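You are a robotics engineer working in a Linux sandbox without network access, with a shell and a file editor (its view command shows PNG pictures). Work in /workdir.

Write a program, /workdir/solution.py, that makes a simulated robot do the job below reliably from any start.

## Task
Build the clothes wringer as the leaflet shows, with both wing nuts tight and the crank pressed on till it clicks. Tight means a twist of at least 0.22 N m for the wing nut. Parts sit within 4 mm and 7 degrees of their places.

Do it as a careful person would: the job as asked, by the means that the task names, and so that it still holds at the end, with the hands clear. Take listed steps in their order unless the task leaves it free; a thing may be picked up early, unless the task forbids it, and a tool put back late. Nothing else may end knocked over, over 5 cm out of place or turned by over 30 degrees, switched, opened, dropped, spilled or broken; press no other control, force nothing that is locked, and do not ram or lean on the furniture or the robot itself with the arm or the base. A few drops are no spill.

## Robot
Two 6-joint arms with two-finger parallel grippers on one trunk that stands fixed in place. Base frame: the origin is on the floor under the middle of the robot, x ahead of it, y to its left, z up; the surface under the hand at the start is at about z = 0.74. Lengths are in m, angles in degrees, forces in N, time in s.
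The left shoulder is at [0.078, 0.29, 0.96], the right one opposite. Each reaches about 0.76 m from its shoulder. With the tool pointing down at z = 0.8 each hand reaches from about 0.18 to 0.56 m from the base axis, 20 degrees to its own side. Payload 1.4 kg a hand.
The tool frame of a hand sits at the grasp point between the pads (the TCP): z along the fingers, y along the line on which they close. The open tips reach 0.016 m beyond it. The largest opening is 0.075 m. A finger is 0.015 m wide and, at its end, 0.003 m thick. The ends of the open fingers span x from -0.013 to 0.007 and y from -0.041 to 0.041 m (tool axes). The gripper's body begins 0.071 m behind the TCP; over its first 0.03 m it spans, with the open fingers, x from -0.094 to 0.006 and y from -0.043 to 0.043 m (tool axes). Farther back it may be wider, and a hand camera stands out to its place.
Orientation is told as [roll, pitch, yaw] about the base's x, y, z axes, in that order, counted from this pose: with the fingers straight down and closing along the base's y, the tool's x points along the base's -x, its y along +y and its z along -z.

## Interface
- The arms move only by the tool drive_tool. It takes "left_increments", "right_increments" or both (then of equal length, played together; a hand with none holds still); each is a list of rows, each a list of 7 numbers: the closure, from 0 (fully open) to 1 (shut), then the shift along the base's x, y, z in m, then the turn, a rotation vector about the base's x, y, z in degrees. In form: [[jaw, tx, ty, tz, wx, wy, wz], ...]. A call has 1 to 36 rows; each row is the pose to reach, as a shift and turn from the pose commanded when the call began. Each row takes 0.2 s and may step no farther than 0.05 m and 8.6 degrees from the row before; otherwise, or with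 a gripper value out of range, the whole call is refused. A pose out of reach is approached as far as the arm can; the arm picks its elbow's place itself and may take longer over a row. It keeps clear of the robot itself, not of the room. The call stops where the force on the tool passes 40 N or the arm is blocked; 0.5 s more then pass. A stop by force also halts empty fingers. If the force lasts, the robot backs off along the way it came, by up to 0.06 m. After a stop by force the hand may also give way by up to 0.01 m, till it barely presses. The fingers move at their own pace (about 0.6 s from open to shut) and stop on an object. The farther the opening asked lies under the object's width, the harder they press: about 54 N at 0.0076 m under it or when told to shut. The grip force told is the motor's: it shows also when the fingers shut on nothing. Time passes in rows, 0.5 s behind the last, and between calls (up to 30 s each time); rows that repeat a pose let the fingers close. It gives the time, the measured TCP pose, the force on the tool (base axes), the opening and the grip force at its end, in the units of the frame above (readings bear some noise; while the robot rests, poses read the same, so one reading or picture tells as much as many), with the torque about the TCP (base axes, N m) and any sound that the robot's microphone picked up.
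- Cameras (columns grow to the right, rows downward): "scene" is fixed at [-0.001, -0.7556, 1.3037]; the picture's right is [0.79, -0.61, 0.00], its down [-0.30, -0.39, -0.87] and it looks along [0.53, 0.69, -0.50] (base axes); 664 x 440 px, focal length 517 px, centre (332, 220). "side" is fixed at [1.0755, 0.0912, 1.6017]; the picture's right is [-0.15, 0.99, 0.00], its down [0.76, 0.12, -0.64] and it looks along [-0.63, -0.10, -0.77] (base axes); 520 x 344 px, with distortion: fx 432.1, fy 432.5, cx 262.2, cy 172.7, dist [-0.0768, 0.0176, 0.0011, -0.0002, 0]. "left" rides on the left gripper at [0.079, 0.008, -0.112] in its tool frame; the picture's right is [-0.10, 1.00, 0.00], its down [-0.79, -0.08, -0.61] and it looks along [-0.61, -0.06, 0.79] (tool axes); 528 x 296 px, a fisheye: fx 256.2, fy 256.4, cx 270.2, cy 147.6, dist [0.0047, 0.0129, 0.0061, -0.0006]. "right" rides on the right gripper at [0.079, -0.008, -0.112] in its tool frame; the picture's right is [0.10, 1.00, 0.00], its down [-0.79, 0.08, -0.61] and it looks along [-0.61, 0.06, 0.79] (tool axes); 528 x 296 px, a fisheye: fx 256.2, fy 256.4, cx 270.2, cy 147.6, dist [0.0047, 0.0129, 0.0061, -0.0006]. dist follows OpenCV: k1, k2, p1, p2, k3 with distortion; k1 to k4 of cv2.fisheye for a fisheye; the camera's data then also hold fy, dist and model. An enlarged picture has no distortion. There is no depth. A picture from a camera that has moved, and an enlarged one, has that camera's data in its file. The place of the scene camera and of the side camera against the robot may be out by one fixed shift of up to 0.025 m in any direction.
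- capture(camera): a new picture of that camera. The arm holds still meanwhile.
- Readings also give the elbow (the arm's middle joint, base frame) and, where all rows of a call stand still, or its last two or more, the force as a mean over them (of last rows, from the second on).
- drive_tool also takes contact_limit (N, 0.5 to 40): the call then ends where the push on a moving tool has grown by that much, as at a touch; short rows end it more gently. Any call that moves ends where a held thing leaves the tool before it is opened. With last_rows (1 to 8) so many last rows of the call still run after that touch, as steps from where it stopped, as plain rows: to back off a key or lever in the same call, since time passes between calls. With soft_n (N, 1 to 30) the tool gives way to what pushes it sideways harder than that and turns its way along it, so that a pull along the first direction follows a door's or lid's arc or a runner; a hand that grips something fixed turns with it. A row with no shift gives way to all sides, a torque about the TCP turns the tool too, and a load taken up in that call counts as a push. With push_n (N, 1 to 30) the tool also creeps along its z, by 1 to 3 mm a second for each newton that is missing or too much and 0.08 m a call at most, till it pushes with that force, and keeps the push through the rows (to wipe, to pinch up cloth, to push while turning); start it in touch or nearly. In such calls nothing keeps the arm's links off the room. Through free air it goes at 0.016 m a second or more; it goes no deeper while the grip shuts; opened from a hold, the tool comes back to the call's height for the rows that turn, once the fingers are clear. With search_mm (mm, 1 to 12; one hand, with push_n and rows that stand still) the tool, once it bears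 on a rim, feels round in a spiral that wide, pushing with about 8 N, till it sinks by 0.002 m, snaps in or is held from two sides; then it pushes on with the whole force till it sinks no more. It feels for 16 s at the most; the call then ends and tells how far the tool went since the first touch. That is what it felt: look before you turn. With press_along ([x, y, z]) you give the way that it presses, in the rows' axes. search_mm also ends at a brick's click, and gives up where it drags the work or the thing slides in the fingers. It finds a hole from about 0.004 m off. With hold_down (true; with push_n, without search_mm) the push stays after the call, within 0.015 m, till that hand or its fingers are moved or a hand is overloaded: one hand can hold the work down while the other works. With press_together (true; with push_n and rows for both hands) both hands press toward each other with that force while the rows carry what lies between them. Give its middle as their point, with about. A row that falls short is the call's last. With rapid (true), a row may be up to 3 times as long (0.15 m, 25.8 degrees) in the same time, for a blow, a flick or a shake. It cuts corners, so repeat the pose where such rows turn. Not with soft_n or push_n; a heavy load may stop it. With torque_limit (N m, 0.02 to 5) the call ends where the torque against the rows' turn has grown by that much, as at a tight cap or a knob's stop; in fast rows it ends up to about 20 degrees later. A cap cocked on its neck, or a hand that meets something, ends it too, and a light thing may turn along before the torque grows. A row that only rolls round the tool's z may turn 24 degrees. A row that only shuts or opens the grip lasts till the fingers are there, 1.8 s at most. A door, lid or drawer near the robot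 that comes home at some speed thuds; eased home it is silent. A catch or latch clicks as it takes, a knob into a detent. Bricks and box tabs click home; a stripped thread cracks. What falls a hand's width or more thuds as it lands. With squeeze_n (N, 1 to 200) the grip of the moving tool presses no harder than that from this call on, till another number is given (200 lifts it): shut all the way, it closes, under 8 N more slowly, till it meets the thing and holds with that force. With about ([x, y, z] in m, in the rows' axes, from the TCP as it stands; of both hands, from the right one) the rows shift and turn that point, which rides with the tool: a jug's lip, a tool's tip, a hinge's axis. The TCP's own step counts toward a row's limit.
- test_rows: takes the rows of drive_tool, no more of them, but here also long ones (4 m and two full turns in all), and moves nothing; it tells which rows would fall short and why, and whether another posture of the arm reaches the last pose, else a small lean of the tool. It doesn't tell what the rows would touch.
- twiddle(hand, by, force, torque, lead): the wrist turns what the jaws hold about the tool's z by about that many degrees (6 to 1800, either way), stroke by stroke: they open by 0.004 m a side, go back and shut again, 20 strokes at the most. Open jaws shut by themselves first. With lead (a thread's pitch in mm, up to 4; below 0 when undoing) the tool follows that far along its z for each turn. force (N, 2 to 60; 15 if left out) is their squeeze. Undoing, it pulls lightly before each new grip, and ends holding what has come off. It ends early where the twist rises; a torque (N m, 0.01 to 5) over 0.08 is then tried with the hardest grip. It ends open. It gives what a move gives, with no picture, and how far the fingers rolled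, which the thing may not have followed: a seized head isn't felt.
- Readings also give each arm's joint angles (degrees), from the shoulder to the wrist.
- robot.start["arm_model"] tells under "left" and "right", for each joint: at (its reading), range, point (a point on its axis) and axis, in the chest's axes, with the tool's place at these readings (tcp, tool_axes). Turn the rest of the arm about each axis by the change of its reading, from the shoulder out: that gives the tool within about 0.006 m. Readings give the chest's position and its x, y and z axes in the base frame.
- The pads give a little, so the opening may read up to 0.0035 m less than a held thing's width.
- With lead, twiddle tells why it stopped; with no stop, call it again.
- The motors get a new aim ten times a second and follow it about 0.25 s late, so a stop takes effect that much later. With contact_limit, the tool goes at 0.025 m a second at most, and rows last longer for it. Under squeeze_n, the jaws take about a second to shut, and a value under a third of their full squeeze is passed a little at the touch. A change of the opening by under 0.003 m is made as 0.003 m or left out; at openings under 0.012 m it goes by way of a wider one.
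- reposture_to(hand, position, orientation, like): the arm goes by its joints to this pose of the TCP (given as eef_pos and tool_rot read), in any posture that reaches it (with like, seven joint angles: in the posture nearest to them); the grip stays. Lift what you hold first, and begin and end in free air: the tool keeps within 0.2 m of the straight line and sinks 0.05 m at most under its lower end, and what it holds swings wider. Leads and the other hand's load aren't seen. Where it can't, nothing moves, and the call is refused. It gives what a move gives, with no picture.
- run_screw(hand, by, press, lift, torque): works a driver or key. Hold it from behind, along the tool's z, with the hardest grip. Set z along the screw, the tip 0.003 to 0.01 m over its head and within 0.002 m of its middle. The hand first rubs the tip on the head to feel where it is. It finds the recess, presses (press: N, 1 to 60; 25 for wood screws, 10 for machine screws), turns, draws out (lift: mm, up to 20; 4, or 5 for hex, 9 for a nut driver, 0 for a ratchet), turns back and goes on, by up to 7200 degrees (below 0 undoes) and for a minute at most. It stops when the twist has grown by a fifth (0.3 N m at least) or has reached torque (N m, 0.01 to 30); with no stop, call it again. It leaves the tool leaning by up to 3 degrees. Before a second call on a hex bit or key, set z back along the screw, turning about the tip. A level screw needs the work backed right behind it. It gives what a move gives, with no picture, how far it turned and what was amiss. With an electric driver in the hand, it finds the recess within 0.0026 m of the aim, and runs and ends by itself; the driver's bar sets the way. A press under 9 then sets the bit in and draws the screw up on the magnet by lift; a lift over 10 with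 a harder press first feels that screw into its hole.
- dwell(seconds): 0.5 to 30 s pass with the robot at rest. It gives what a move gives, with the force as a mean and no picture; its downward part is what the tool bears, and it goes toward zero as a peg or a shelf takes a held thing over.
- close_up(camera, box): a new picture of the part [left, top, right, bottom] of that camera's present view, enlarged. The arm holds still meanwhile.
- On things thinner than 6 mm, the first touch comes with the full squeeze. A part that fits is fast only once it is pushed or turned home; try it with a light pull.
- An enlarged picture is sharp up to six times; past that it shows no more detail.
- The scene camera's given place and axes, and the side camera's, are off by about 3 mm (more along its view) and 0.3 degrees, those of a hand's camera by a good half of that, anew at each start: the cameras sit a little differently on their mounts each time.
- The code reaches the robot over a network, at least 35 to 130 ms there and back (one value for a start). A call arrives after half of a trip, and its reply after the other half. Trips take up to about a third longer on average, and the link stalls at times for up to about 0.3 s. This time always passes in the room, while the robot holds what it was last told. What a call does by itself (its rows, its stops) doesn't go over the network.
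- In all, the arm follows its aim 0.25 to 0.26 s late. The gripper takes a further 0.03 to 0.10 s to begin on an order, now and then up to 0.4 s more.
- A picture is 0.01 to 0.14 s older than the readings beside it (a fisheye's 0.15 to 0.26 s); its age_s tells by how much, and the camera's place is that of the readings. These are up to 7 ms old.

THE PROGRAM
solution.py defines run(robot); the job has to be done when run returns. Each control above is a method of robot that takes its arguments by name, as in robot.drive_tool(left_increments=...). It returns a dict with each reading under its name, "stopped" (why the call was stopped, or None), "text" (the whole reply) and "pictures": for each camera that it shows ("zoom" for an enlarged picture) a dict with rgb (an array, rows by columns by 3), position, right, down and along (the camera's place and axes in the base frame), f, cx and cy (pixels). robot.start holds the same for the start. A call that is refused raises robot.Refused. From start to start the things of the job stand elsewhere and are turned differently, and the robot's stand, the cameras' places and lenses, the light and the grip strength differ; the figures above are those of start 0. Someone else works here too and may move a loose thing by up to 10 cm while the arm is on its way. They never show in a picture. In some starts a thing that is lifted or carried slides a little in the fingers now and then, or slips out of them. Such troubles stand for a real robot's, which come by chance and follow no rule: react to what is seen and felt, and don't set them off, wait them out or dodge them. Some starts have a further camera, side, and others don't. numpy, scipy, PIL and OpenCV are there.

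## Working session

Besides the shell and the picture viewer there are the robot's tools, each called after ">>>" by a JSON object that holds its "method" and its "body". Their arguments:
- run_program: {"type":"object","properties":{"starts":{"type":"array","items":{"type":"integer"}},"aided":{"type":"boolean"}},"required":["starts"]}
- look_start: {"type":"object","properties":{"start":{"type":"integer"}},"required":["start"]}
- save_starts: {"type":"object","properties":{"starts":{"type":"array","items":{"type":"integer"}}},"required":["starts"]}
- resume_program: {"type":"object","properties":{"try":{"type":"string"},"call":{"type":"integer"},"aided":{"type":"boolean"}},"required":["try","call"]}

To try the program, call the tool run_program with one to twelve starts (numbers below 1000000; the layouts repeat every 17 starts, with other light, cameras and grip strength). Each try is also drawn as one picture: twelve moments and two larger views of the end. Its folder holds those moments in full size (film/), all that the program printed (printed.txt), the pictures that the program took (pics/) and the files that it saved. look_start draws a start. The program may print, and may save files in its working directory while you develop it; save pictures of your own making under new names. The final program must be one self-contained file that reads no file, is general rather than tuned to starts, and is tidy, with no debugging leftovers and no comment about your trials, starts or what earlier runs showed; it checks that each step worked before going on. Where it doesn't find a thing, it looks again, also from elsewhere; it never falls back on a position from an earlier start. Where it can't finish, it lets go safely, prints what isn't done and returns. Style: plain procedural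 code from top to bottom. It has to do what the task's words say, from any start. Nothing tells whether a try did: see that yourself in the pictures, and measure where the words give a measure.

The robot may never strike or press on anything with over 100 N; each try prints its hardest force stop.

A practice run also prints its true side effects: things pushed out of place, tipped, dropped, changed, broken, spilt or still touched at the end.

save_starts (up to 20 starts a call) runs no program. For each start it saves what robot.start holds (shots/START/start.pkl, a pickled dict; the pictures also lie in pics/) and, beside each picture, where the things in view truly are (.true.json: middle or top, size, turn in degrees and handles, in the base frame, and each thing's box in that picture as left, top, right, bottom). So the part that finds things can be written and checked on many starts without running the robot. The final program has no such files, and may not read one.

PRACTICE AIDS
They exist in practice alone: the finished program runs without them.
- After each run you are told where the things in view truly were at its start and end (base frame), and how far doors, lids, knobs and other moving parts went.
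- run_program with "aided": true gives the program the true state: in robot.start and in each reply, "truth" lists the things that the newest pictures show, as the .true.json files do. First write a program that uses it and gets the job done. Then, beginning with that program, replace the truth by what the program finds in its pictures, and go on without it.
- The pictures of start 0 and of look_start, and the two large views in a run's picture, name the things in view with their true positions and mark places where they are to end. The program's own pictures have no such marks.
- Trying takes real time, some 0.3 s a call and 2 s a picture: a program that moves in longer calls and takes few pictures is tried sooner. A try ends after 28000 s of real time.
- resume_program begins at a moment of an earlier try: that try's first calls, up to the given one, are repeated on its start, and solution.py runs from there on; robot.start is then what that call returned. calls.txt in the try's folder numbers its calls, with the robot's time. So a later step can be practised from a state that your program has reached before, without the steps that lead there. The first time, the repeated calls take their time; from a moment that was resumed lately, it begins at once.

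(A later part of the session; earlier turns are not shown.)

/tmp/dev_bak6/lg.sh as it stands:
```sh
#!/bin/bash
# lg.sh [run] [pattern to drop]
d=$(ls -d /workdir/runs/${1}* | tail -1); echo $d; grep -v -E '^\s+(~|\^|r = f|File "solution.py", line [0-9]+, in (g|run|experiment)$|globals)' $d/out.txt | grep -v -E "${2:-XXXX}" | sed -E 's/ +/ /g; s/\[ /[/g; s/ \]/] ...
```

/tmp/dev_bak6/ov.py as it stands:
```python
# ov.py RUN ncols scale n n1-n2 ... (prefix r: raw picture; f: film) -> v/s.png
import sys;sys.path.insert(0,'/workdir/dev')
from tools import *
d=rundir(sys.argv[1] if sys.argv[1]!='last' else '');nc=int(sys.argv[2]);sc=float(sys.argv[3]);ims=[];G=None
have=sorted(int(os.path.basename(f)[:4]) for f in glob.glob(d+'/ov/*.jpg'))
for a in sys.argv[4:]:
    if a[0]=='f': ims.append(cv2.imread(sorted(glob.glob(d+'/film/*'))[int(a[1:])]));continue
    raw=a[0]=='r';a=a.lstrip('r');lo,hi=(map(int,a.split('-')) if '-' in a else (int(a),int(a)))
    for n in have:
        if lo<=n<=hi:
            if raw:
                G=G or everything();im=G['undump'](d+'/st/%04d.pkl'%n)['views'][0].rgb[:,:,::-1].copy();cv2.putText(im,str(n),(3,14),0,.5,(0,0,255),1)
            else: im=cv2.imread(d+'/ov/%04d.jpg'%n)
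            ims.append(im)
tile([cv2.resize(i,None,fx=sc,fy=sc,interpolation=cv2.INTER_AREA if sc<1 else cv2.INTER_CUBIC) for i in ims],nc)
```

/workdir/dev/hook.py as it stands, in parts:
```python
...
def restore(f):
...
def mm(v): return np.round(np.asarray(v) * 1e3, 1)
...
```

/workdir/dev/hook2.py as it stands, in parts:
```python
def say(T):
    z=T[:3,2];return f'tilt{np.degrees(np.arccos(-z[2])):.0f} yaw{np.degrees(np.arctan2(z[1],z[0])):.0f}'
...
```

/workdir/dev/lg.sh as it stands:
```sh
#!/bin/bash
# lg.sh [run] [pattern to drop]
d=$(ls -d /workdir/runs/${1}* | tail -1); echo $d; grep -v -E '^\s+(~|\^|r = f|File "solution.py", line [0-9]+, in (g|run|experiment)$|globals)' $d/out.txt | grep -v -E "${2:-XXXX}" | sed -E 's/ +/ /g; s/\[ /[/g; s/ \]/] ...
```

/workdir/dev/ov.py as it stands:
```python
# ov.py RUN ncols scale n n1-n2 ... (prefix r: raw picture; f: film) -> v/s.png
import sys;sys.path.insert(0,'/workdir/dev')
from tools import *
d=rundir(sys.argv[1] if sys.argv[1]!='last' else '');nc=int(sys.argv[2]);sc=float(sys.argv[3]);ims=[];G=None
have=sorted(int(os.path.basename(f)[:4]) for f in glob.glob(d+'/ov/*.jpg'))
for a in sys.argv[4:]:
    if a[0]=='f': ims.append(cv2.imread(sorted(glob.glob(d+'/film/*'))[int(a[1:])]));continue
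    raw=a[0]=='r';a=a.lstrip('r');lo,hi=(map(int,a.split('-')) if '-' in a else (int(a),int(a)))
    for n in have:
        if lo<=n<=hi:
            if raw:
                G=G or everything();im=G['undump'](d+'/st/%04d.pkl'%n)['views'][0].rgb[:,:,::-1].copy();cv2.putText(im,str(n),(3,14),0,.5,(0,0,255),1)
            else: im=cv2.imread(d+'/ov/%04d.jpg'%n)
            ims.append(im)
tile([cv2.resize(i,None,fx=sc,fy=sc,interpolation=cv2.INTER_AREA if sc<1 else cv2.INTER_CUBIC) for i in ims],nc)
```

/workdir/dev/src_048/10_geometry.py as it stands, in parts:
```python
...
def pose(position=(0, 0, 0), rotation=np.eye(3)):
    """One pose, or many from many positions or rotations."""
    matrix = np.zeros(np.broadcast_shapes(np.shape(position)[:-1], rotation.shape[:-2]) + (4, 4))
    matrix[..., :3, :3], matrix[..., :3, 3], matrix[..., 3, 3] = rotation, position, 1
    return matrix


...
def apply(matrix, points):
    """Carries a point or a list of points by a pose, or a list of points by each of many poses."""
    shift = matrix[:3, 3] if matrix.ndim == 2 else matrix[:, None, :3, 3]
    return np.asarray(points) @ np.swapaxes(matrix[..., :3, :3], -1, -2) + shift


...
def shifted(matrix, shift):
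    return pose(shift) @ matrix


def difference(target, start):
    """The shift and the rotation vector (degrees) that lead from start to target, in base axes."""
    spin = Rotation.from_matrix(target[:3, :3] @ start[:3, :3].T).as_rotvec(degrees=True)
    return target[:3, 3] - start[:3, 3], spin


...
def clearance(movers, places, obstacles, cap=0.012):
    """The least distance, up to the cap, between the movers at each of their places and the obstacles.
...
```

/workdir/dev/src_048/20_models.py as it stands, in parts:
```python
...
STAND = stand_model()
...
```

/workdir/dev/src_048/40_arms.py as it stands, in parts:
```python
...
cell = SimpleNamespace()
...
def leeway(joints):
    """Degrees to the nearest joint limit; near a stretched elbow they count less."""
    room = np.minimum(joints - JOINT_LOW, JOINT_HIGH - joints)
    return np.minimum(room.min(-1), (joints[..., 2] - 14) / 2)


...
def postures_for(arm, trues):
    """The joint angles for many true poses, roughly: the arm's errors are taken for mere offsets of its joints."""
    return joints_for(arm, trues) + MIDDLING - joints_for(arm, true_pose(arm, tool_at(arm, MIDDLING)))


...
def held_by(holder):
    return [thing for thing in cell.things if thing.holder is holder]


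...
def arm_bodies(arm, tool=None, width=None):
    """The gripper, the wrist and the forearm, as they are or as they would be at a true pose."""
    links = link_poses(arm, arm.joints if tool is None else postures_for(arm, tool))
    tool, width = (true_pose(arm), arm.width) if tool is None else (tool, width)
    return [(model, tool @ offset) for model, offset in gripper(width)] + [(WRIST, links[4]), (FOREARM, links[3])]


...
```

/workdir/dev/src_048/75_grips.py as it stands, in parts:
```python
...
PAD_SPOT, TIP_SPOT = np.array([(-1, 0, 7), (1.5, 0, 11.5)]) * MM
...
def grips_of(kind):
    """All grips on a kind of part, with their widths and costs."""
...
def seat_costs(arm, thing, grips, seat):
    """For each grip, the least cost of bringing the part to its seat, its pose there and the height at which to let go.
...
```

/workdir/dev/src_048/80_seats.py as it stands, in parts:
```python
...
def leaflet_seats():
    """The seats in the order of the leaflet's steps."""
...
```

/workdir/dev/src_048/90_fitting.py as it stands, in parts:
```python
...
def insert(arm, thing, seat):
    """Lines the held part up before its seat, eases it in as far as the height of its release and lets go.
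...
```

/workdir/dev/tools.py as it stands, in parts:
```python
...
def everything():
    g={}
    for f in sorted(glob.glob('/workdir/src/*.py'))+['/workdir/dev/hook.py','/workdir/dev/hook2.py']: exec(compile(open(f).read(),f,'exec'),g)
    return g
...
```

```bash
cd /workdir && cat > /tmp/a.py <<'E'
import sys;sys.path.insert(0,'/workdir/dev')
from tools import *
g=everything();globals().update(g)
import glob,pickle
for s in sys.argv[1:]:
    f=sorted(glob.glob(f'/workdir/runs/048_start{s}/st/ck*.pkl'))[15]
    d=restore(f);seat=leaflet_seats()[15]
    for a in cell.arms: a.tried=[]
    th=[t for t in held_by(None) if t.kind=='feed board'][0]
    G=grips_of('feed board');print(s,mm(cell.frame.pose[:3,3]))
    for a in cell.arms:
        for rel_ in (seat.releases[:4],seat.releases[4:]):
            s2=SimpleNamespace(**vars(seat));s2.releases=rel_
            c,goals,h=seat_costs(a,th,G,s2);tot=c+G.costs
            seen=set()
            for i in np.argsort(tot)[:200]:
                if tot[i]==np.inf: break
                T=cell.frame.pose@goals[i]@G.poses[i];p=mm(apply(goals[i]@G.poses[i],PAD_SPOT));k=(G.widths[i],abs(p[1])>100,h[i])
                if k in seen: continue
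                seen.add(k);T=shifted(T,h[i]*Z)
                st=[mm(min(clearance([b],np.eye(4)[None],[(STAND,np.eye(4))],0.1)[0] for b in arm_bodies(a,T@pose(-back*Z),.01)[2:])) for back in (0,0.035)]
                print(' ',a.name,f'{tot[i]:.1f} grip {G.costs[i]:.1f} w{G.widths[i]*1e3:.0f} h{h[i]*1e3:.0f}',say(T),p,'lean',difference(goals[i],np.eye(4))[1].round(0),'lee',leeway(postures_for(a,T)).round(0),'stand',*st)
E
python3 /tmp/a.py 65 73 77 64
```

```text
65 [452.9 117.6 741.3]
  left 7.6 grip 0.4 w10 h9 tilt78 yaw11 [-45.7 -40.   99.8] lean [ 19.   0. 179.] lee 14.0 stand 12.0 -2.2
  left 10.0 grip 2.8 w10 h9 tilt87 yaw-59 [-72.9 125.  103.7] lean [  9.   0. 180.] lee 3.0 stand 28.1 35.0
  left 11.2 grip 3.0 w46 h9 tilt50 yaw-84 [-57.2 132.  104. ] lean [ 0. -6.  0.] lee 35.0 stand 100.0 100.0
  right 2.6 grip 1.0 w10 h1 tilt90 yaw21 [-46.5  80.  102. ] lean [0. 0. 0.] lee 10.0 stand 2.0 -15.5
  right 7.8 grip 2.4 w10 h9 tilt90 yaw31 [-69.5 125.  102. ] lean [0. 0. 0.] lee 14.0 stand 0.7 -14.8
  right 4.9 grip 0.1 w10 h9 tilt84 yaw-9 [-46.   -0.  100.9] lean [  9.   0. 180.] lee 8.0 stand 12.7 -0.3
  right 7.6 grip 2.4 w10 h9 tilt85 yaw31 [-68.9 125.  103.3] lean [0. 6. 0.] lee 23.0 stand 11.0 -15.0
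  right 11.7 grip 3.1 w46 h9 tilt60 yaw88 [ -57.2 -132.   104. ] lean [ 0. -6.  0.] lee 29.0 stand 94.1 93.2
73 [455.4  20.8 741.3]
  left 6.3 grip 0.3 w10 h9 tilt84 yaw22 [-46.   40.  100.9] lean [  9.   0. 180.] lee 3.0 stand 14.1 3.6
  left 10.5 grip 2.7 w10 h9 tilt79 yaw22 [-68.2 131.  104.6] lean [ 19.   0. 179.] lee 10.0 stand 12.0 -7.9
  left 11.2 grip 3.0 w46 h9 tilt50 yaw-83 [-57.2 132.  104. ] lean [ -9.  -0. 180.] lee 28.0 stand 97.2 96.4
  right 3.6 grip 0.3 w10 h1 tilt90 yaw-18 [-46.5 -40.  102. ] lean [0. 0. 0.] lee 2.0 stand 2.7 -13.6
  right 6.7 grip 1.0 w10 h7 tilt90 yaw-18 [-46.5 -80.  102. ] lean [  0.   0. 180.] lee 2.0 stand 0.9 -17.3
  right 5.8 grip 0.3 w10 h9 tilt84 yaw-18 [-46.  -40.  100.9] lean [0. 6. 0.] lee 4.0 stand 19.5 10.4
  right 10.3 grip 2.6 w10 h9 tilt79 yaw-19 [ -72.1 -125.   105.4] lean [ 0. 12.  0.] lee 10.0 stand 18.1 0.8
  right 11.3 grip 3.0 w46 h9 tilt50 yaw87 [ -57.2 -132.   104. ] lean [ 0. -6.  0.] lee 22.0 stand 100.0 100.0
77 [451.9 -44.6 742.3]
  left 7.6 grip 0.1 w10 h9 tilt78 yaw10 [-45.7   0.   99.8] lean [ 0. 12.  0.] lee 8.0 stand 15.8 -4.9
  left 11.2 grip 2.7 w10 h9 tilt79 yaw20 [-68.2 131.  104.6] lean [ 19.   0. 179.] lee 5.0 stand 12.5 -10.4
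  left 11.5 grip 3.0 w46 h9 tilt50 yaw-86 [-57.2 132.  104. ] lean [ 0. -6.  0.] lee 13.0 stand 94.9 97.3
  right 6.5 grip 0.3 w10 h9 tilt84 yaw-21 [-46.  -40.  100.9] lean [0. 6. 0.] lee 6.0 stand 8.1 1.7
  right 10.8 grip 2.5 w10 h9 tilt80 yaw-31 [ -72.1 -125.   105.4] lean [ 19.   0. 179.] lee 5.0 stand 23.6 1.9
  right 11.2 grip 3.0 w46 h9 tilt50 yaw84 [ -57.2 -132.   104. ] lean [ 0. -6.  0.] lee 31.0 stand 97.9 98.8
64 [503.  -34.7 739.9]
  left 1.6 grip 0.1 w10 h1 tilt90 yaw11 [-46.5  -0.  102. ] lean [  0.   0. 180.] lee 12.0 stand 14.3 -5.2
  left 4.0 grip 0.1 w10 h4 tilt90 yaw-9 [-46.5   0.  102. ] lean [0. 0. 0.] lee 2.0 stand 6.4 -13.2
  left 7.8 grip 2.5 w10 h9 tilt90 yaw-9 [ -69.5 -125.   102. ] lean [0. 0. 0.] lee 9.0 stand 3.1 -16.1
  left 4.3 grip 0.1 w10 h9 tilt84 yaw1 [-46.   -0.  100.9] lean [  9.   0. 180.] lee 23.0 stand 17.7 -3.8
  left 7.6 grip 2.6 w10 h9 tilt84 yaw-19 [ -72.9 -125.   103.7] lean [  9.   0. 180.] lee 16.0 stand 17.2 -8.9
  right 2.0 grip 0.4 w10 h1 tilt90 yaw-9 [-46.5  40.  102. ] lean [0. 0. 0.] lee 10.0 stand 19.1 -1.0
  right 6.2 grip 0.4 w10 h7 tilt90 yaw1 [-66.5  40.  102. ] lean [0. 0. 0.] lee 2.0 stand 0.8 -19.3
  right 7.1 grip 2.7 w10 h9 tilt90 yaw1 [-73.5 125.  102. ] lean [  0.   0. 180.] lee 17.0 stand 1.1 -17.1
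  right 4.4 grip 0.1 w10 h9 tilt84 yaw-9 [-46.   -0.  100.9] lean [  9.   0. 180.] lee 20.0 stand 25.8 3.3
  right 7.9 grip 2.5 w10 h9 tilt85 yaw-30 [ -72.9 -125.   103.7] lean [0. 6. 0.] lee 8.0 stand 23.0 23.1
```

```bash
cd /workdir && grep -n "def plank_model" -A12 src/20_models.py; grep -n "feed board\|'bridge'" src/20_models.py; python3 dev/ov.py 048_start65 4 0.6 1051-1073; ls runs/048_start65/st | grep -E "^(10[5-7]|11[45])" | tr '\n' ' '
```

```text
49:def plank_model(width, thickness, holes):
50-    """Origin under the middle, the length along y."""
51-    marks = [lathe([(thickness - 0.1, 3.7), (thickness, 3.7)], (x, y), sides=16) for x in holes for y in (126, -126)]
52-    model = make_model([block((-width / 2, width / 2), (-140, 140), (0, thickness))], marks=marks)
53-    model.holes = block(holes, (126, -126), (thickness,)) * MM
54-    return model
55-
56-
57-def pan_model():
58-    """Origin under the middle, the length along y. It is so shiny that only the edges of its rim and its floor show."""
59-    ring = rounded((-50, 50), (-100, 100), 8)
60-    inner = ring * (49.2 / 50, 99.2 / 100)
61-    walls = [prism([ring[k - 1], ring[k], inner[k], inner[k - 1]], 1, 22) for k in range(len(ring))]
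142:WEIGHTS = {'grey roller': 4.6, 'cream roller': 4.5, 'bridge': 1.1, 'feed board': 0.6, 'drip pan': 1.25, 'crank': 0.55}
151:    'bridge': plank_model(56, 12, (20.7, -20.7)),
152:    'feed board': plank_model(46, 10, (0,)),
1050.pkl 1051.pkl 1055.pkl 1056.pkl 1061.pkl 1062.pkl 1063.pkl 1066.pkl 1067.pkl 1068.pkl 1072.pkl 1073.pkl 1077.pkl 1141.pkl 1145.pkl 1149.pkl 1150.pkl 1152.pkl 1153.pkl 1157.pkl 1158.pkl 1159.pkl 
```

View /workdir/v/s.png

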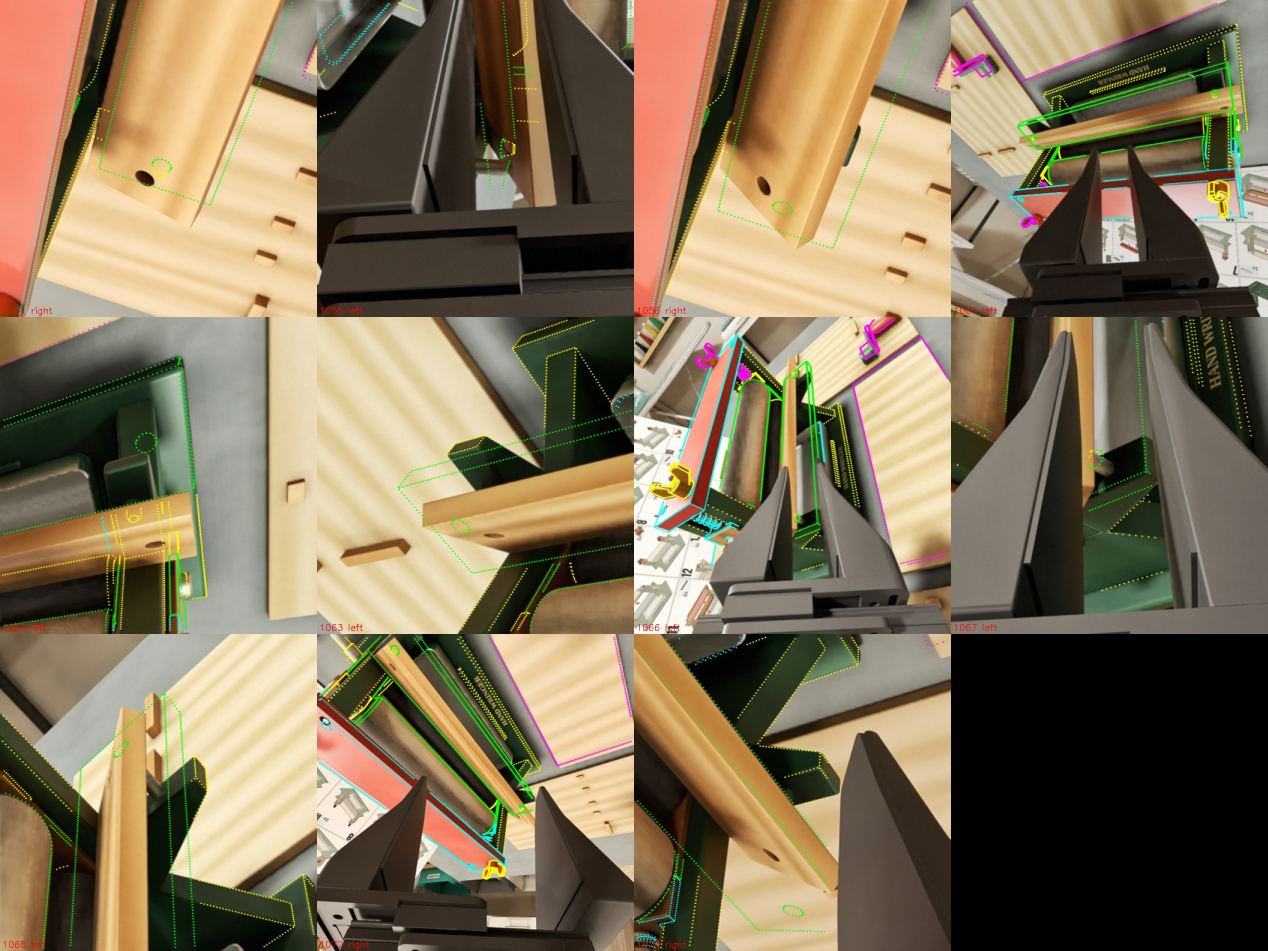

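```bash
cd /workdir && dev/lg.sh 048_start65 | awk -F'[][ ]' '$2>=978 && $2<=1020' | cut -c1-150; python3 dev/ov.py 048_start65 5 0.48 980-1019
```

```text
[979 1948s] TAKE r feed board [-67.9 -434.8 22.3] w46 tilt20 yaw0 [0. -30. 7.]
[982 1956s] fit r feed board 0.79 n103 x1 e38 [4.7 1.6 -0.6] [-0.1 0.1 -0.4]
[984 1958s] fit r feed board 0.83 n126 x7 e49 [-2.7 -0.8 2.3] [-0.2 0.5 0.3]
[986 1960s] fit r feed board 0.84 n143 x2 e60 [-0.3 0.5 -0.7] [-0.1 -0. 0.]
[987 1962s] took 45.1 [0. -0.3 0.6] [0. 0. 0.]
[989 1964s] fit r feed board 0.86 n122 x3 e52 [1.3 -0.1 -1.8] [-0.4 -0.3 -0.5]
[989 1964s] PASS [298.2 3.1 1007.7] [46.7 -26.96 112.74] tilt49 yaw93
[991 1970s] fit r feed board 0.70 n120 x0 e33 [-1.4 -0.9 0.] [0.3 -0.3 -0.5]
[991 1970s] TAKE l feed board [-156.6 -115. 270.] w10 tilt46 yaw-45 [-10. 40. 5.]
[995 1979s] fit l feed board 0.83 n90 x2 e37 [2.5 -2.1 0.1] [-0.8 0.9 0.9]
[997 1981s] fit l feed board 0.84 n97 x2 e40 [1.8 -1.1 -2.9] [0.7 -0.1 0.1]
[999 1983s] fit l feed board 0.83 n86 x3 e34 [3.4 -1.3 -2.7] [-0.1 0.1 0.1]
[1001 1986s] took 9.5 [0. -0.1 0.] [0. 0. 0.1]
[1006 1994s] fit l feed board 0.85 n122 x4 e51 [-0.1 0.7 -0.3] [0.4 1.5 -0.8]
[1006 1994s] INSERT l feed board [-56.5 0. 97.] h9 tilt79 yaw12
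[1008 2002s] fit l feed board 0.91 n126 x0 e62 [-0.4 -1.5 -0.] [0.4 0.2 1.7]
[1009 2002s] fit l frame 0.65 n42 x11 e6 [-4.2 -4.5 -3.9] [0.1 -0.1 -0.]
[1009 2002s] fit l feed board 0.92 n125 x0 e63 [0. -0.8 -0.] [0.2 0.1 0.9]
[1009 2002s] M l NOFRAME L32 [-57.8 0.6 127.9] [0.3 12. 1.7] v [4.5 3.8] F [-1. 1. 1.]
[1011 2012s] post r True [-59.5 -202.1 377.]
[1012 2012s] fit r frame 0.52 n14 x10 e-2 [1.9 4.8 5.5] [0. -0. -0.3]
[1012 2012s] fit r feed board 0.78 n120 x2 e43 [0.3 1.6 2.5] [0.2 -0.2 -0.8]
[1012 2012s] M r NOFRAME L32 [-57.4 1.3 129.1] [0.4 12. 0.9] v [2.6 1.8] F [-2. 2. 1.]
[1013 2012s] fit r frame 0.87 n72 x13 e28 [1.7 4.4 5.] [-0. -0.1 -0.6]
[1013 2012s] fit r feed board 0.88 n254 x7 e116 [-0.1 -2.1 0.4] [0.3 -1.3 -0.]
[1013 2012s] M r L32 [-58.6 -3.5 127.1] [0. 11.5 1.1] v [1.3 1.5] F [-2. 2. 1.]
[1014 2016s] settle l [0.5 0.8 -0.1] [-0.3 -0. -0.1]
[1015 2016s] fit l frame 0.59 n61 x21 e4 [-3.8 -5.3 -0.5] [0.1 0.4 -0.3]
[1015 2016s] fit l frame 0.53 n64 x1 e7 BOLD [-4.9 -2.7 1.2] [-0.1 0.2 -1.4]
[1015 2016s] fit l feed board 0.91 n123 x1 e60 [1.3 1.8 -0.3] [0. 0.2 -0.]
[1016 2016s] fit r frame 0.91 n71 x3 e34 [-1.4 -1.6 -2.3] [-0. 0.1 -0.4]
[1016 2016s] fit r feed board 0.88 n248 x3 e112 [-0.9 -0.6 0.2] [0.4 -0.6 0.1]
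[1016 2016s] M lr L19 [-56.1 0.8 115.2] [-0.2 11.9 -0.1] v [1.3 1.5] F [-1. 1. 0.]
[1018 2020s] fit l frame 0.54 n72 x18 e3 [-3.5 -3.8 -1.] [0.5 0.2 -1.1]
[1018 2020s] fit l feed board 0.90 n122 x1 e59 [1.1 1.2 -0.2] [0. 0.2 -0.1]
[1019 2020s] fit r frame 0.93 n87 x1 e44 [-0.1 1.4 1.3] [-0. 0.2 -0.5]
[1019 2020s] fit r feed board 0.89 n247 x2 e114 [0.4 0.6 0.] [0.4 -0.5 -0.]
[1019 2020s] M lr L9 [-55.4 -0.8 107.8] [-0.3 11.7 -0.] v [1.3 1.4] F [-2. 1. 2.]
[1019 2020s] RUB 2.0
```

View /workdir/v/s.png

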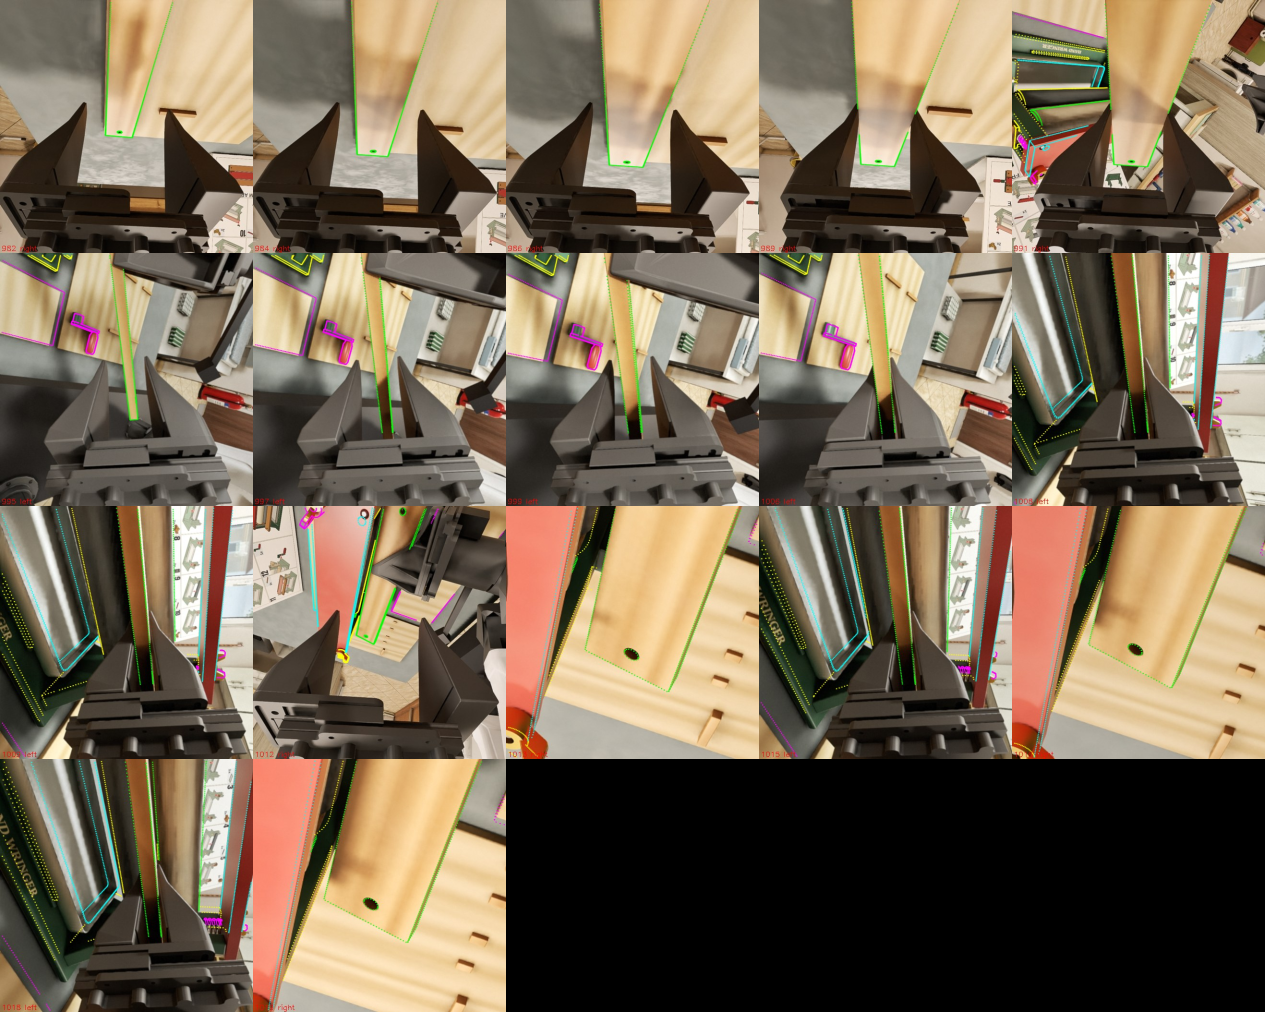

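```bash
cd /workdir && sed -n '/^def visible_edges/,$p' src/30_vision.py
```

```text
def visible_edges(view, model, place, screens=(), most=500, anywhere=False):
    """Indices of the model's edge samples that the view shows; with anywhere, if nothing else were in the way.

    Samples close beside the outline of a nearer body don't count, for that outline would be taken for them.
    """
    eye = apply(inverse(place), view.pose[:3, 3])
    rays = unit(eye - model.points)
    first, second = (rays * model.first).sum(1), (rays * model.second).sum(1)
    shown = np.where(model.sharp, np.maximum(first, second) > 0, first * second < 0)
    shown &= np.abs((rays * model.tangents).sum(1)) < 0.97
    index = np.flatnonzero(shown)
    if not anywhere:
        index = index[in_picture(view, project(view, apply(place, model.points[index])))]
    index = index[::len(index) // (2 * most) + 1]
    index = index[~hidden(model, eye, model.points[index])]
    for nearer, margin in () if anywhere else ((0, -0.15 * MM), (8 * MM, MARGIN)):
        points = apply(place, model.points[index] + nearer * rays[index])
        index = index[~screened(list(screens) + view.screens, view.pose[:3, 3], points, margin)]
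    return index


def edge_pixels(view, points, tangents):
    """Where edge samples lie in the picture, and the edges' normals there."""
    pixels = project(view, points)
    ways = unit(project(view, points + 0.1 * MM * tangents) - pixels)
    return pixels, ways[..., ::-1] * (1, -1)


def edge_slopes(view, points, normals, pivot):
    """How many pixels edge samples move along their normals for a shift of the pivot and a turn about it."""
    local = apply(inverse(view.pose), points)
    pull = np.column_stack([normals, -(normals * local[:, :2]).sum(1) / local[:, 2]])
    pull = pull * view.f / local[:, 2:] @ view.pose[:3, :3].T
    return np.hstack([pull, np.cross(points - pivot, pull)])


def edge_candidates(view, pixels, normals, reach):
    """The edges that cross each sample's normal: their offsets in pixels and their strengths from 0 to 1."""
    across = np.arange(-reach - 2, reach + 3)[None, :, None, None] * normals[:, None, None]
    along = np.arange(-4, 5, 2)[None, None, :, None] * (normals[:, ::-1] * (1, -1))[:, None, None]
    grid = (pixels[:, None, None] + across + along).astype(np.float32).reshape(len(pixels), -1, 2)
    strips = cv2.remap(view.tones, grid, None, cv2.INTER_LINEAR, borderMode=cv2.BORDER_REPLICATE)
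    strips = strips.reshape(len(pixels), -1, 5, 3)
    steps = strips[:, 2:] - strips[:, :-2]
    mean = steps.mean(2)
    slope = np.sqrt((mean ** 2).mean(2))
    scatter = np.sqrt(((steps - mean[:, :, None]) ** 2).mean((2, 3)))
    before, here, after = slope[:, :-2], slope[:, 1:-1], slope[:, 2:]
    offsets = np.arange(-reach, reach + 1) + ((after - before) / (4 * here - 2 * before - 2 * after + 1e-9)).clip(-1, 1)
    strengths = here ** 2 / (here ** 2 + 0.035 ** 2 + 2 * scatter[:, 1:-1] ** 2)
    return offsets, strengths * ((here >= before) & (here > after))


def refine(views, bodies, pivot, slack, reaches=(12, 5, 3), screens=()):
    """Moves rigidly joined bodies, a list of (model, pose), until their edges meet the pictures' edges.

    The slack is the 6 x 6 spread of the shift of the pivot and of the turn about it (radians) that is
    believed possible. Returns the motion, the share of the edges that were met and the information gained.
    """
    belief = np.linalg.inv(slack)
    total, information, met, seen = np.zeros(6), belief, 0.0, 0.0
    motion = np.eye(4)
    for reach in reaches:
        slopes, offsets, strengths, weights = [], [], [], []
        placed = [(model, motion @ place) for model, place in bodies]
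        for view in views:
            for number, (model, place) in enumerate(placed):
                index = visible_edges(view, model, place, list(screens) + placed[:number] + placed[number + 1:])
                if len(index) < 3:
                    continue
                points = apply(place, model.points[index])
                pixels, normals = edge_pixels(view, points, model.tangents[index] @ place[:3, :3].T)
                slopes.append(edge_slopes(view, points, normals, pivot + total[:3]))
                found = edge_candidates(view, pixels, normals, reach)
                offsets.append(found[0])
                strengths.append(found[1])
                weights.append((model.lengths[index] * view.f / apply(inverse(view.pose), points)[:, 2] / 8).clip(0, 1))
        if not slopes:
            return SimpleNamespace(motion=motion, score=0.0, count=0.0, information=0 * belief)
        slopes, offsets, strengths, weights = map(np.concatenate, (slopes, offsets, strengths, weights))
        step = np.zeros(6)
        for width in np.geomspace(max(reach / 2, 1.2), max(reach / 6, 1.0), 7):
            misses = offsets - (slopes @ step)[:, None]
            likely = strengths * np.exp(-0.5 * (misses / width) ** 2)
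            trust = weights * likely.sum(1) / (likely.sum(1) + 0.25) / (2 * width) ** 2
            miss = (likely * misses).sum(1) / (likely.sum(1) + 1e-9)
            information = slopes.T * trust @ slopes + belief
            step += np.linalg.solve(information, slopes.T @ (trust * miss) - belief @ (total + step))
        misses = offsets - (slopes @ step)[:, None]
        met, seen = weights @ (strengths * np.exp(-0.5 * (misses / 1.5) ** 2)).max(1), weights.sum()
        motion = moved(pose(pivot + total[:3]), step[:3], np.degrees(step[3:])) @ pose(-pivot - total[:3]) @ motion
        total += step
    return SimpleNamespace(motion=motion, score=met / seen, count=seen, information=information - belief)


def spread_of(shift, degrees, axes=np.eye(3)):
    """A 6 x 6 spread from the uncertainties along and about three axes."""
    result = np.zeros((6, 6))
    result[:3, :3] = axes * (np.ones(3) * shift) ** 2 @ axes.T
    result[3:, 3:] = axes * np.radians(np.ones(3) * degrees) ** 2 @ axes.T
    return result


def responses(view, shrink):
    """Maps of how clear an edge is near each pixel, for eight directions, on a smaller picture."""
    if shrink not in view.responses:
        small = cv2.resize(view.tones, None, fx=1 / shrink, fy=1 / shrink, interpolation=cv2.INTER_AREA)
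        dx, dy = cv2.Sobel(small, cv2.CV_32F, 1, 0) / 4, cv2.Sobel(small, cv2.CV_32F, 0, 1) / 4
        xx, xy, yy = (dx * dx).mean(2), (dx * dy).mean(2), (dy * dy).mean(2)
        power = xx + yy
        clear = power / (power + 0.06 ** 2 + 0.7 * cv2.GaussianBlur(power, (0, 0), 2.5))
        maps = []
        for angle in np.arange(8) * np.pi / 8:
            c, s = np.cos(angle), np.sin(angle)
            agree = (c * c * xx + 2 * c * s * xy + s * s * yy) / (power + 1e-9)
            layer = cv2.dilate((clear * agree ** 4).astype(np.float32), np.ones((2, 2)))
            maps.append(cv2.GaussianBlur(layer, (0, 0), 0.8))
        view.responses[shrink] = np.array(maps)
    return view.responses[shrink]


def slide_scores(view, points, tangents, reach, shrink):
    """How well edge samples fit for each shift across the picture of up to reach small pixels."""
    pixels, normals = edge_pixels(view, points, tangents)
    maps = responses(view, shrink)
    ways = np.round(np.arctan2(normals[:, 1], normals[:, 0]) * 8 / np.pi).astype(int) % 8
    cells = np.round((pixels + 0.5) / shrink).astype(int)
    steps = np.arange(-reach, reach + 1)
    rows = (cells[:, 1, None] + steps).clip(0, maps.shape[1] - 1)
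    columns = (cells[:, 0, None] + steps).clip(0, maps.shape[2] - 1)
    return maps[ways[:, None, None], rows[:, :, None], columns[:, None, :]].mean(0)


def best_shifts(scores, count):
    """The highest separate peaks of a map of slide_scores, as (score, shift in small pixels)."""
    rows, columns = np.nonzero(scores >= cv2.dilate(scores, np.ones((5, 5))))
    order = np.argsort(-scores[rows, columns])[:count]
    return [(scores[rows[k], columns[k]], np.array([columns[k], rows[k]]) - len(scores) // 2) for k in order]


def sideways(view, point, pixels):
    """The shift, square to the view, that moves a point by so many pixels."""
    return view.pose[:3, :2] @ pixels * apply(inverse(view.pose), point)[2] / view.f


def either_way(span, step):
    count = round(min(span / step, 4))
    return np.linspace(-span, span, 2 * count + 1) if count else [0]


def register(view, body, pivot, slack, screens=(), tries=3):
    """Like refine for one body in one view, where it may lie as far off as the slack allows.

    It tries out shifts across the picture together with the two other motions that warp the body's image most.
    """
    model, place = body
    index = visible_edges(view, model, place, screens)
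    if len(index) < 10:
        return SimpleNamespace(motion=np.eye(4), score=0.0, count=0.0, information=0 * slack)
    index = index[::len(index) // 250 + 1]
    points, tangents = apply(place, model.points[index]), model.tangents[index] @ place[:3, :3].T
    across, sight = view.pose[:3, :2], unit(pivot - view.pose[:3, 3])
    depth = max(0.05, apply(inverse(view.pose), pivot)[2])
    reach = min(120, 2 * np.sqrt(np.trace(across.T @ slack[:3, :3] @ across)) * view.f / depth)
    shrink = int(np.clip(reach / 20, 2, 4))
    others = np.column_stack([np.r_[sight, 0, 0, 0], np.eye(6)[:, 3:]])
    others = others @ np.linalg.cholesky(others.T @ slack @ others)
    normals = edge_pixels(view, points, tangents)[1]
    warps = edge_slopes(view, points, normals, pivot) @ others
    _, sizes, modes = np.linalg.svd(warps - normals @ np.linalg.lstsq(normals, warps, rcond=0.05)[0], full_matrices=False)
    steps = 1.5 * shrink * np.sqrt(len(points)) / sizes
    guesses = []
    for first in either_way(1.8, steps[0]):
        for second in either_way(1.5, steps[1]):
            twist = others @ (first * modes[0] + second * modes[1])
            start = moved(pose(pivot), twist[:3], np.degrees(twist[3:])) @ pose(-pivot)
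            scores = slide_scores(view, apply(start, points), tangents @ start[:3, :3].T, int(reach / shrink) + 1, shrink)
            guesses += [(score, shifted(start, sideways(view, pivot, shift * shrink))) for score, shift in best_shifts(scores, tries)]
    fits = []
    for _, guess in sorted(guesses, key=lambda entry: -entry[0])[:tries]:
        fit = refine([view], [(model, guess @ place)], apply(guess, pivot), slack, (5 * shrink, 3 * shrink, 4, 3), screens)
        fit.motion = fit.motion @ guess
        fits.append(fit)
    return max(fits, key=lambda fit: fit.score)
```

```bash
cd /workdir && dev/lg.sh 048_start65 | awk -F'[][ ]' '$2>=1020 && $2<=1056' | cut -c1-150; python3 dev/ov.py 048_start65 6 0.4 1020-1051
```

```text
[1023 2033s] fit l frame 0.55 n73 x15 e4 [-3.4 -3.3 -0.5] [0.5 0.1 -1.]
[1023 2033s] fit l feed board 0.86 n94 x2 e41 [1.5 2.4 -0.3] [0. -0. -0.1]
[1024 2033s] fit r frame 0.92 n84 x7 e40 [0.2 2.1 2.1] [0. 0.2 -0.5]
[1024 2033s] fit r feed board 0.88 n249 x1 e116 [-0.1 -0.1 -0.2] [0.3 -0.3 -0.1]
[1024 2033s] M lr L9 [-56.6 -1.3 107.4] [-0.5 11.6 -0.] v [1.2 1.4] F [0. -1. 2.]
[1026 2036s] fit l feed board 0.92 n124 x0 e62 [0.5 1.6 -0.1] [0.2 0.1 1.1]
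[1027 2039s] settle l [0.3 -0.1 -0.9] [-0.1 0.1 0.]
[1028 2039s] fit l frame 0.59 n64 x25 e2 [-4.1 -5.8 -0.5] [0.1 0.3 -0.3]
[1028 2039s] fit l frame 0.54 n66 x1 e7 BOLD [-5. -2.7 0.3] [0. 0.1 -1.6]
[1028 2039s] fit l feed board 0.90 n95 x0 e45 [0.9 0.6 -0.2] [-0. -0. -0.2]
[1029 2039s] fit r frame 0.98 n73 x0 e41 [0. 0.3 -0.2] [0. 0.2 -0.5]
[1029 2039s] fit r feed board 0.88 n243 x2 e111 [0.6 -1. -0.5] [0.1 -0.4 -0.9]
[1029 2039s] M lr L19 [-56.3 0. 114.5] [-0.2 11.9 -0.8] v [1.4 1.5] F [-0. 1. 0.]
[1030 2043s] settle l [-0.6 -0.6 0.1] [-0.3 0.1 0.]
[1031 2043s] fit l frame 0.57 n64 x32 e-1 [-4.3 -6.2 -0.9] [0. 0.2 -0.2]
[1031 2043s] fit l frame 0.56 n69 x2 e9 BOLD [-4.9 -8.3 -0.6] [-0. 0.2 0.8]
[1031 2043s] fit l feed board 0.91 n123 x1 e61 [0.9 1.2 -0.2] [0. 0.1 -0.]
[1032 2043s] fit r frame 0.92 n89 x1 e45 [0.1 -0.2 -0.8] [-0. 0.3 -0.5]
[1032 2043s] fit r feed board 0.87 n249 x1 e112 [0.1 0.4 -0.1] [0.3 -0.3 -0.1]
[1032 2043s] M lr L19 [-57. 0.9 115.5] [-0.3 12.1 -0.] v [1.3 1.4] F [-3. 0. 0.]
[1034 2048s] fit l frame 0.58 n75 x34 e1 [-4.4 -5.8 -0.9] [0.1 0.2 -0.3]
[1034 2048s] fit l frame 0.53 n79 x3 e8 BOLD [-2. -11.6 1.9] [-0.2 -0.1 1.2]
[1034 2048s] fit l feed board 0.89 n120 x0 e57 [-0.4 -3.1 0.1] [-0. 0.2 -0.1]
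[1035 2048s] fit r frame 0.93 n90 x1 e46 [-0. -0.6 -1.3] [-0. 0.3 -0.5]
[1035 2048s] fit r feed board 0.88 n249 x1 e115 [-0.1 0.2 0.3] [0.3 -0.3 -0.]
[1035 2048s] M lr L9 [-56.1 0. 108.] [-0.2 12. -0.] v [1.3 1.4] F [-1. 1. 1.]
[1035 2048s] RUB 2.0
[1039 2061s] fit l frame 0.56 n84 x26 e3 [-2.6 -7.5 2.6] [0.1 -0.1 -0.1]
[1039 2061s] fit l frame 0.69 n65 x8 e15 BOLD [2.4 -12.7 -4.6] [0.1 0.1 0.1]
[1039 2061s] fit l feed board 0.89 n121 x0 e57 [-0.6 -3.1 0.1] [-0. 0.1 -0.1]
[1040 2061s] fit r frame 0.98 n79 x0 e44 [-0.1 0.3 -0.2] [0. 0.2 -0.5]
[1040 2061s] fit r feed board 0.89 n251 x1 e117 [-0. 0.6 0.1] [0.3 -0.2 0.]
[1040 2061s] M lr L9 [-55.6 0. 108.2] [-0.2 11.4 -0.1] v [1.3 1.4] F [1. -1. -2.]
[1042 2064s] fit l feed board 0.92 n124 x0 e62 [-0.1 -0.2 -0.] [0.2 0.1 1.2]
[1043 2067s] settle l [-0.6 0.5 1.1] [0.7 0.1 -0.2]
[1044 2067s] fit l frame 0.60 n65 x26 e3 [-3.8 -5.3 -1.] [0.1 0.2 -0.3]
[1044 2067s] fit l frame 0.57 n66 x1 e10 BOLD [-4.1 -4.7 -0.6] [0.1 0.2 -0.9]
[1044 2067s] fit l feed board 0.90 n95 x0 e46 [0.8 0.6 -0.1] [0. -0. -0.]
[1045 2067s] fit r frame 0.96 n68 x0 e37 [0.5 0.1 -0.4] [0. 0.2 -0.5]
[1045 2067s] fit r feed board 0.88 n251 x1 e115 [1.6 -0.5 -0.1] [0.1 -0.3 -0.9]
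[1045 2067s] M lr L19 [-55.7 -0.3 117.1] [0.6 11.9 -1.] v [1.4 1.5] F [-1. 2. 0.]
[1046 2071s] settle l [0.5 -0.2 -0.4] [0.4 0.4 -0.2]
[1047 2071s] fit l frame 0.60 n64 x27 e3 [-3.9 -5.8 -0.3] [0.2 0.2 -0.4]
[1047 2071s] fit l frame 0.57 n67 x1 e9 BOLD [-4.7 -4.8 0.9] [0.1 0.1 -0.7]
[1047 2071s] fit l feed board 0.92 n120 x0 e60 [0.5 0. -0.1] [0. 0.1 0.]
[1048 2071s] fit r frame 0.98 n60 x0 e33 [0.2 0.6 0.3] [0. 0.2 -0.4]
[1048 2071s] fit r feed board 0.88 n246 x0 e113 [-0.2 -0. -0.2] [0.2 -0.2 -0.]
[1048 2071s] M lr L19 [-55.2 -0.8 115.4] [0.5 12.4 -0.1] v [1.4 1.4] F [-2. 0. 0.]
[1050 2075s] fit l frame 0.67 n61 x42 e1 [-2.7 -7.6 -3.3] [-0.1 -0.1 0.2]
[1050 2075s] fit l frame 0.58 n95 x39 e2 BOLD [-11.6 -0.6 9.9] [-0.3 0. -0.9]
[1050 2075s] fit l feed board 0.89 n121 x0 e56 [-0.4 -3.1 0.1] [0. 0.2 -0.1]
[1051 2075s] fit r frame 0.98 n63 x0 e35 [0.3 2. 2.2] [0. 0.2 -0.4]
[1051 2075s] fit r feed board 0.89 n244 x1 e115 [-0.1 -0.1 0.4] [0.3 -0.3 -0.1]
[1051 2075s] M lr L9 [-54.1 -2. 107.7] [-0.1 11.8 -0.1] v [1.4 1.4] F [-4. 1. 2.]
[1055 2082s] fit l frame 0.36 n23 x27 e-10 [-3.9 -6.8 -1.7] [-0.1 -0.1 -0.3]
[1055 2082s] fit l feed board 0.38 n110 x65 e-26 [9.1 12.2 10.1] [-0.7 -4.7 0.7]
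[1055 2082s] fit l feed board 0.26 n13 x5 e-4 BOLD [1.3 9.2 -22.7] [4.2 4.5 -0.6]
[1056 2082s] fit r frame 0.81 n105 x1 e40 [0. -0.1 -1.] [-0. 0.2 -0.4]
[1056 2082s] fit r feed board 0.57 n163 x26 e17 [7.5 1. 6.8] [-0.3 0.1 -0.4]
[1056 2082s] fit r feed board 0.72 n148 x10 e42 BOLD [12.6 10.2 10.8] [-1.1 -0.3 -0.4]
[1056 2082s] M lr L0 [-44.5 8. 108.7] [-0.1 -0.3 -0.4] v [2.2 2.2] F 
[1056 2082s] sits False [[12.9, 8.0, 11.4], [11.0, 8.0, 12.0]]
```

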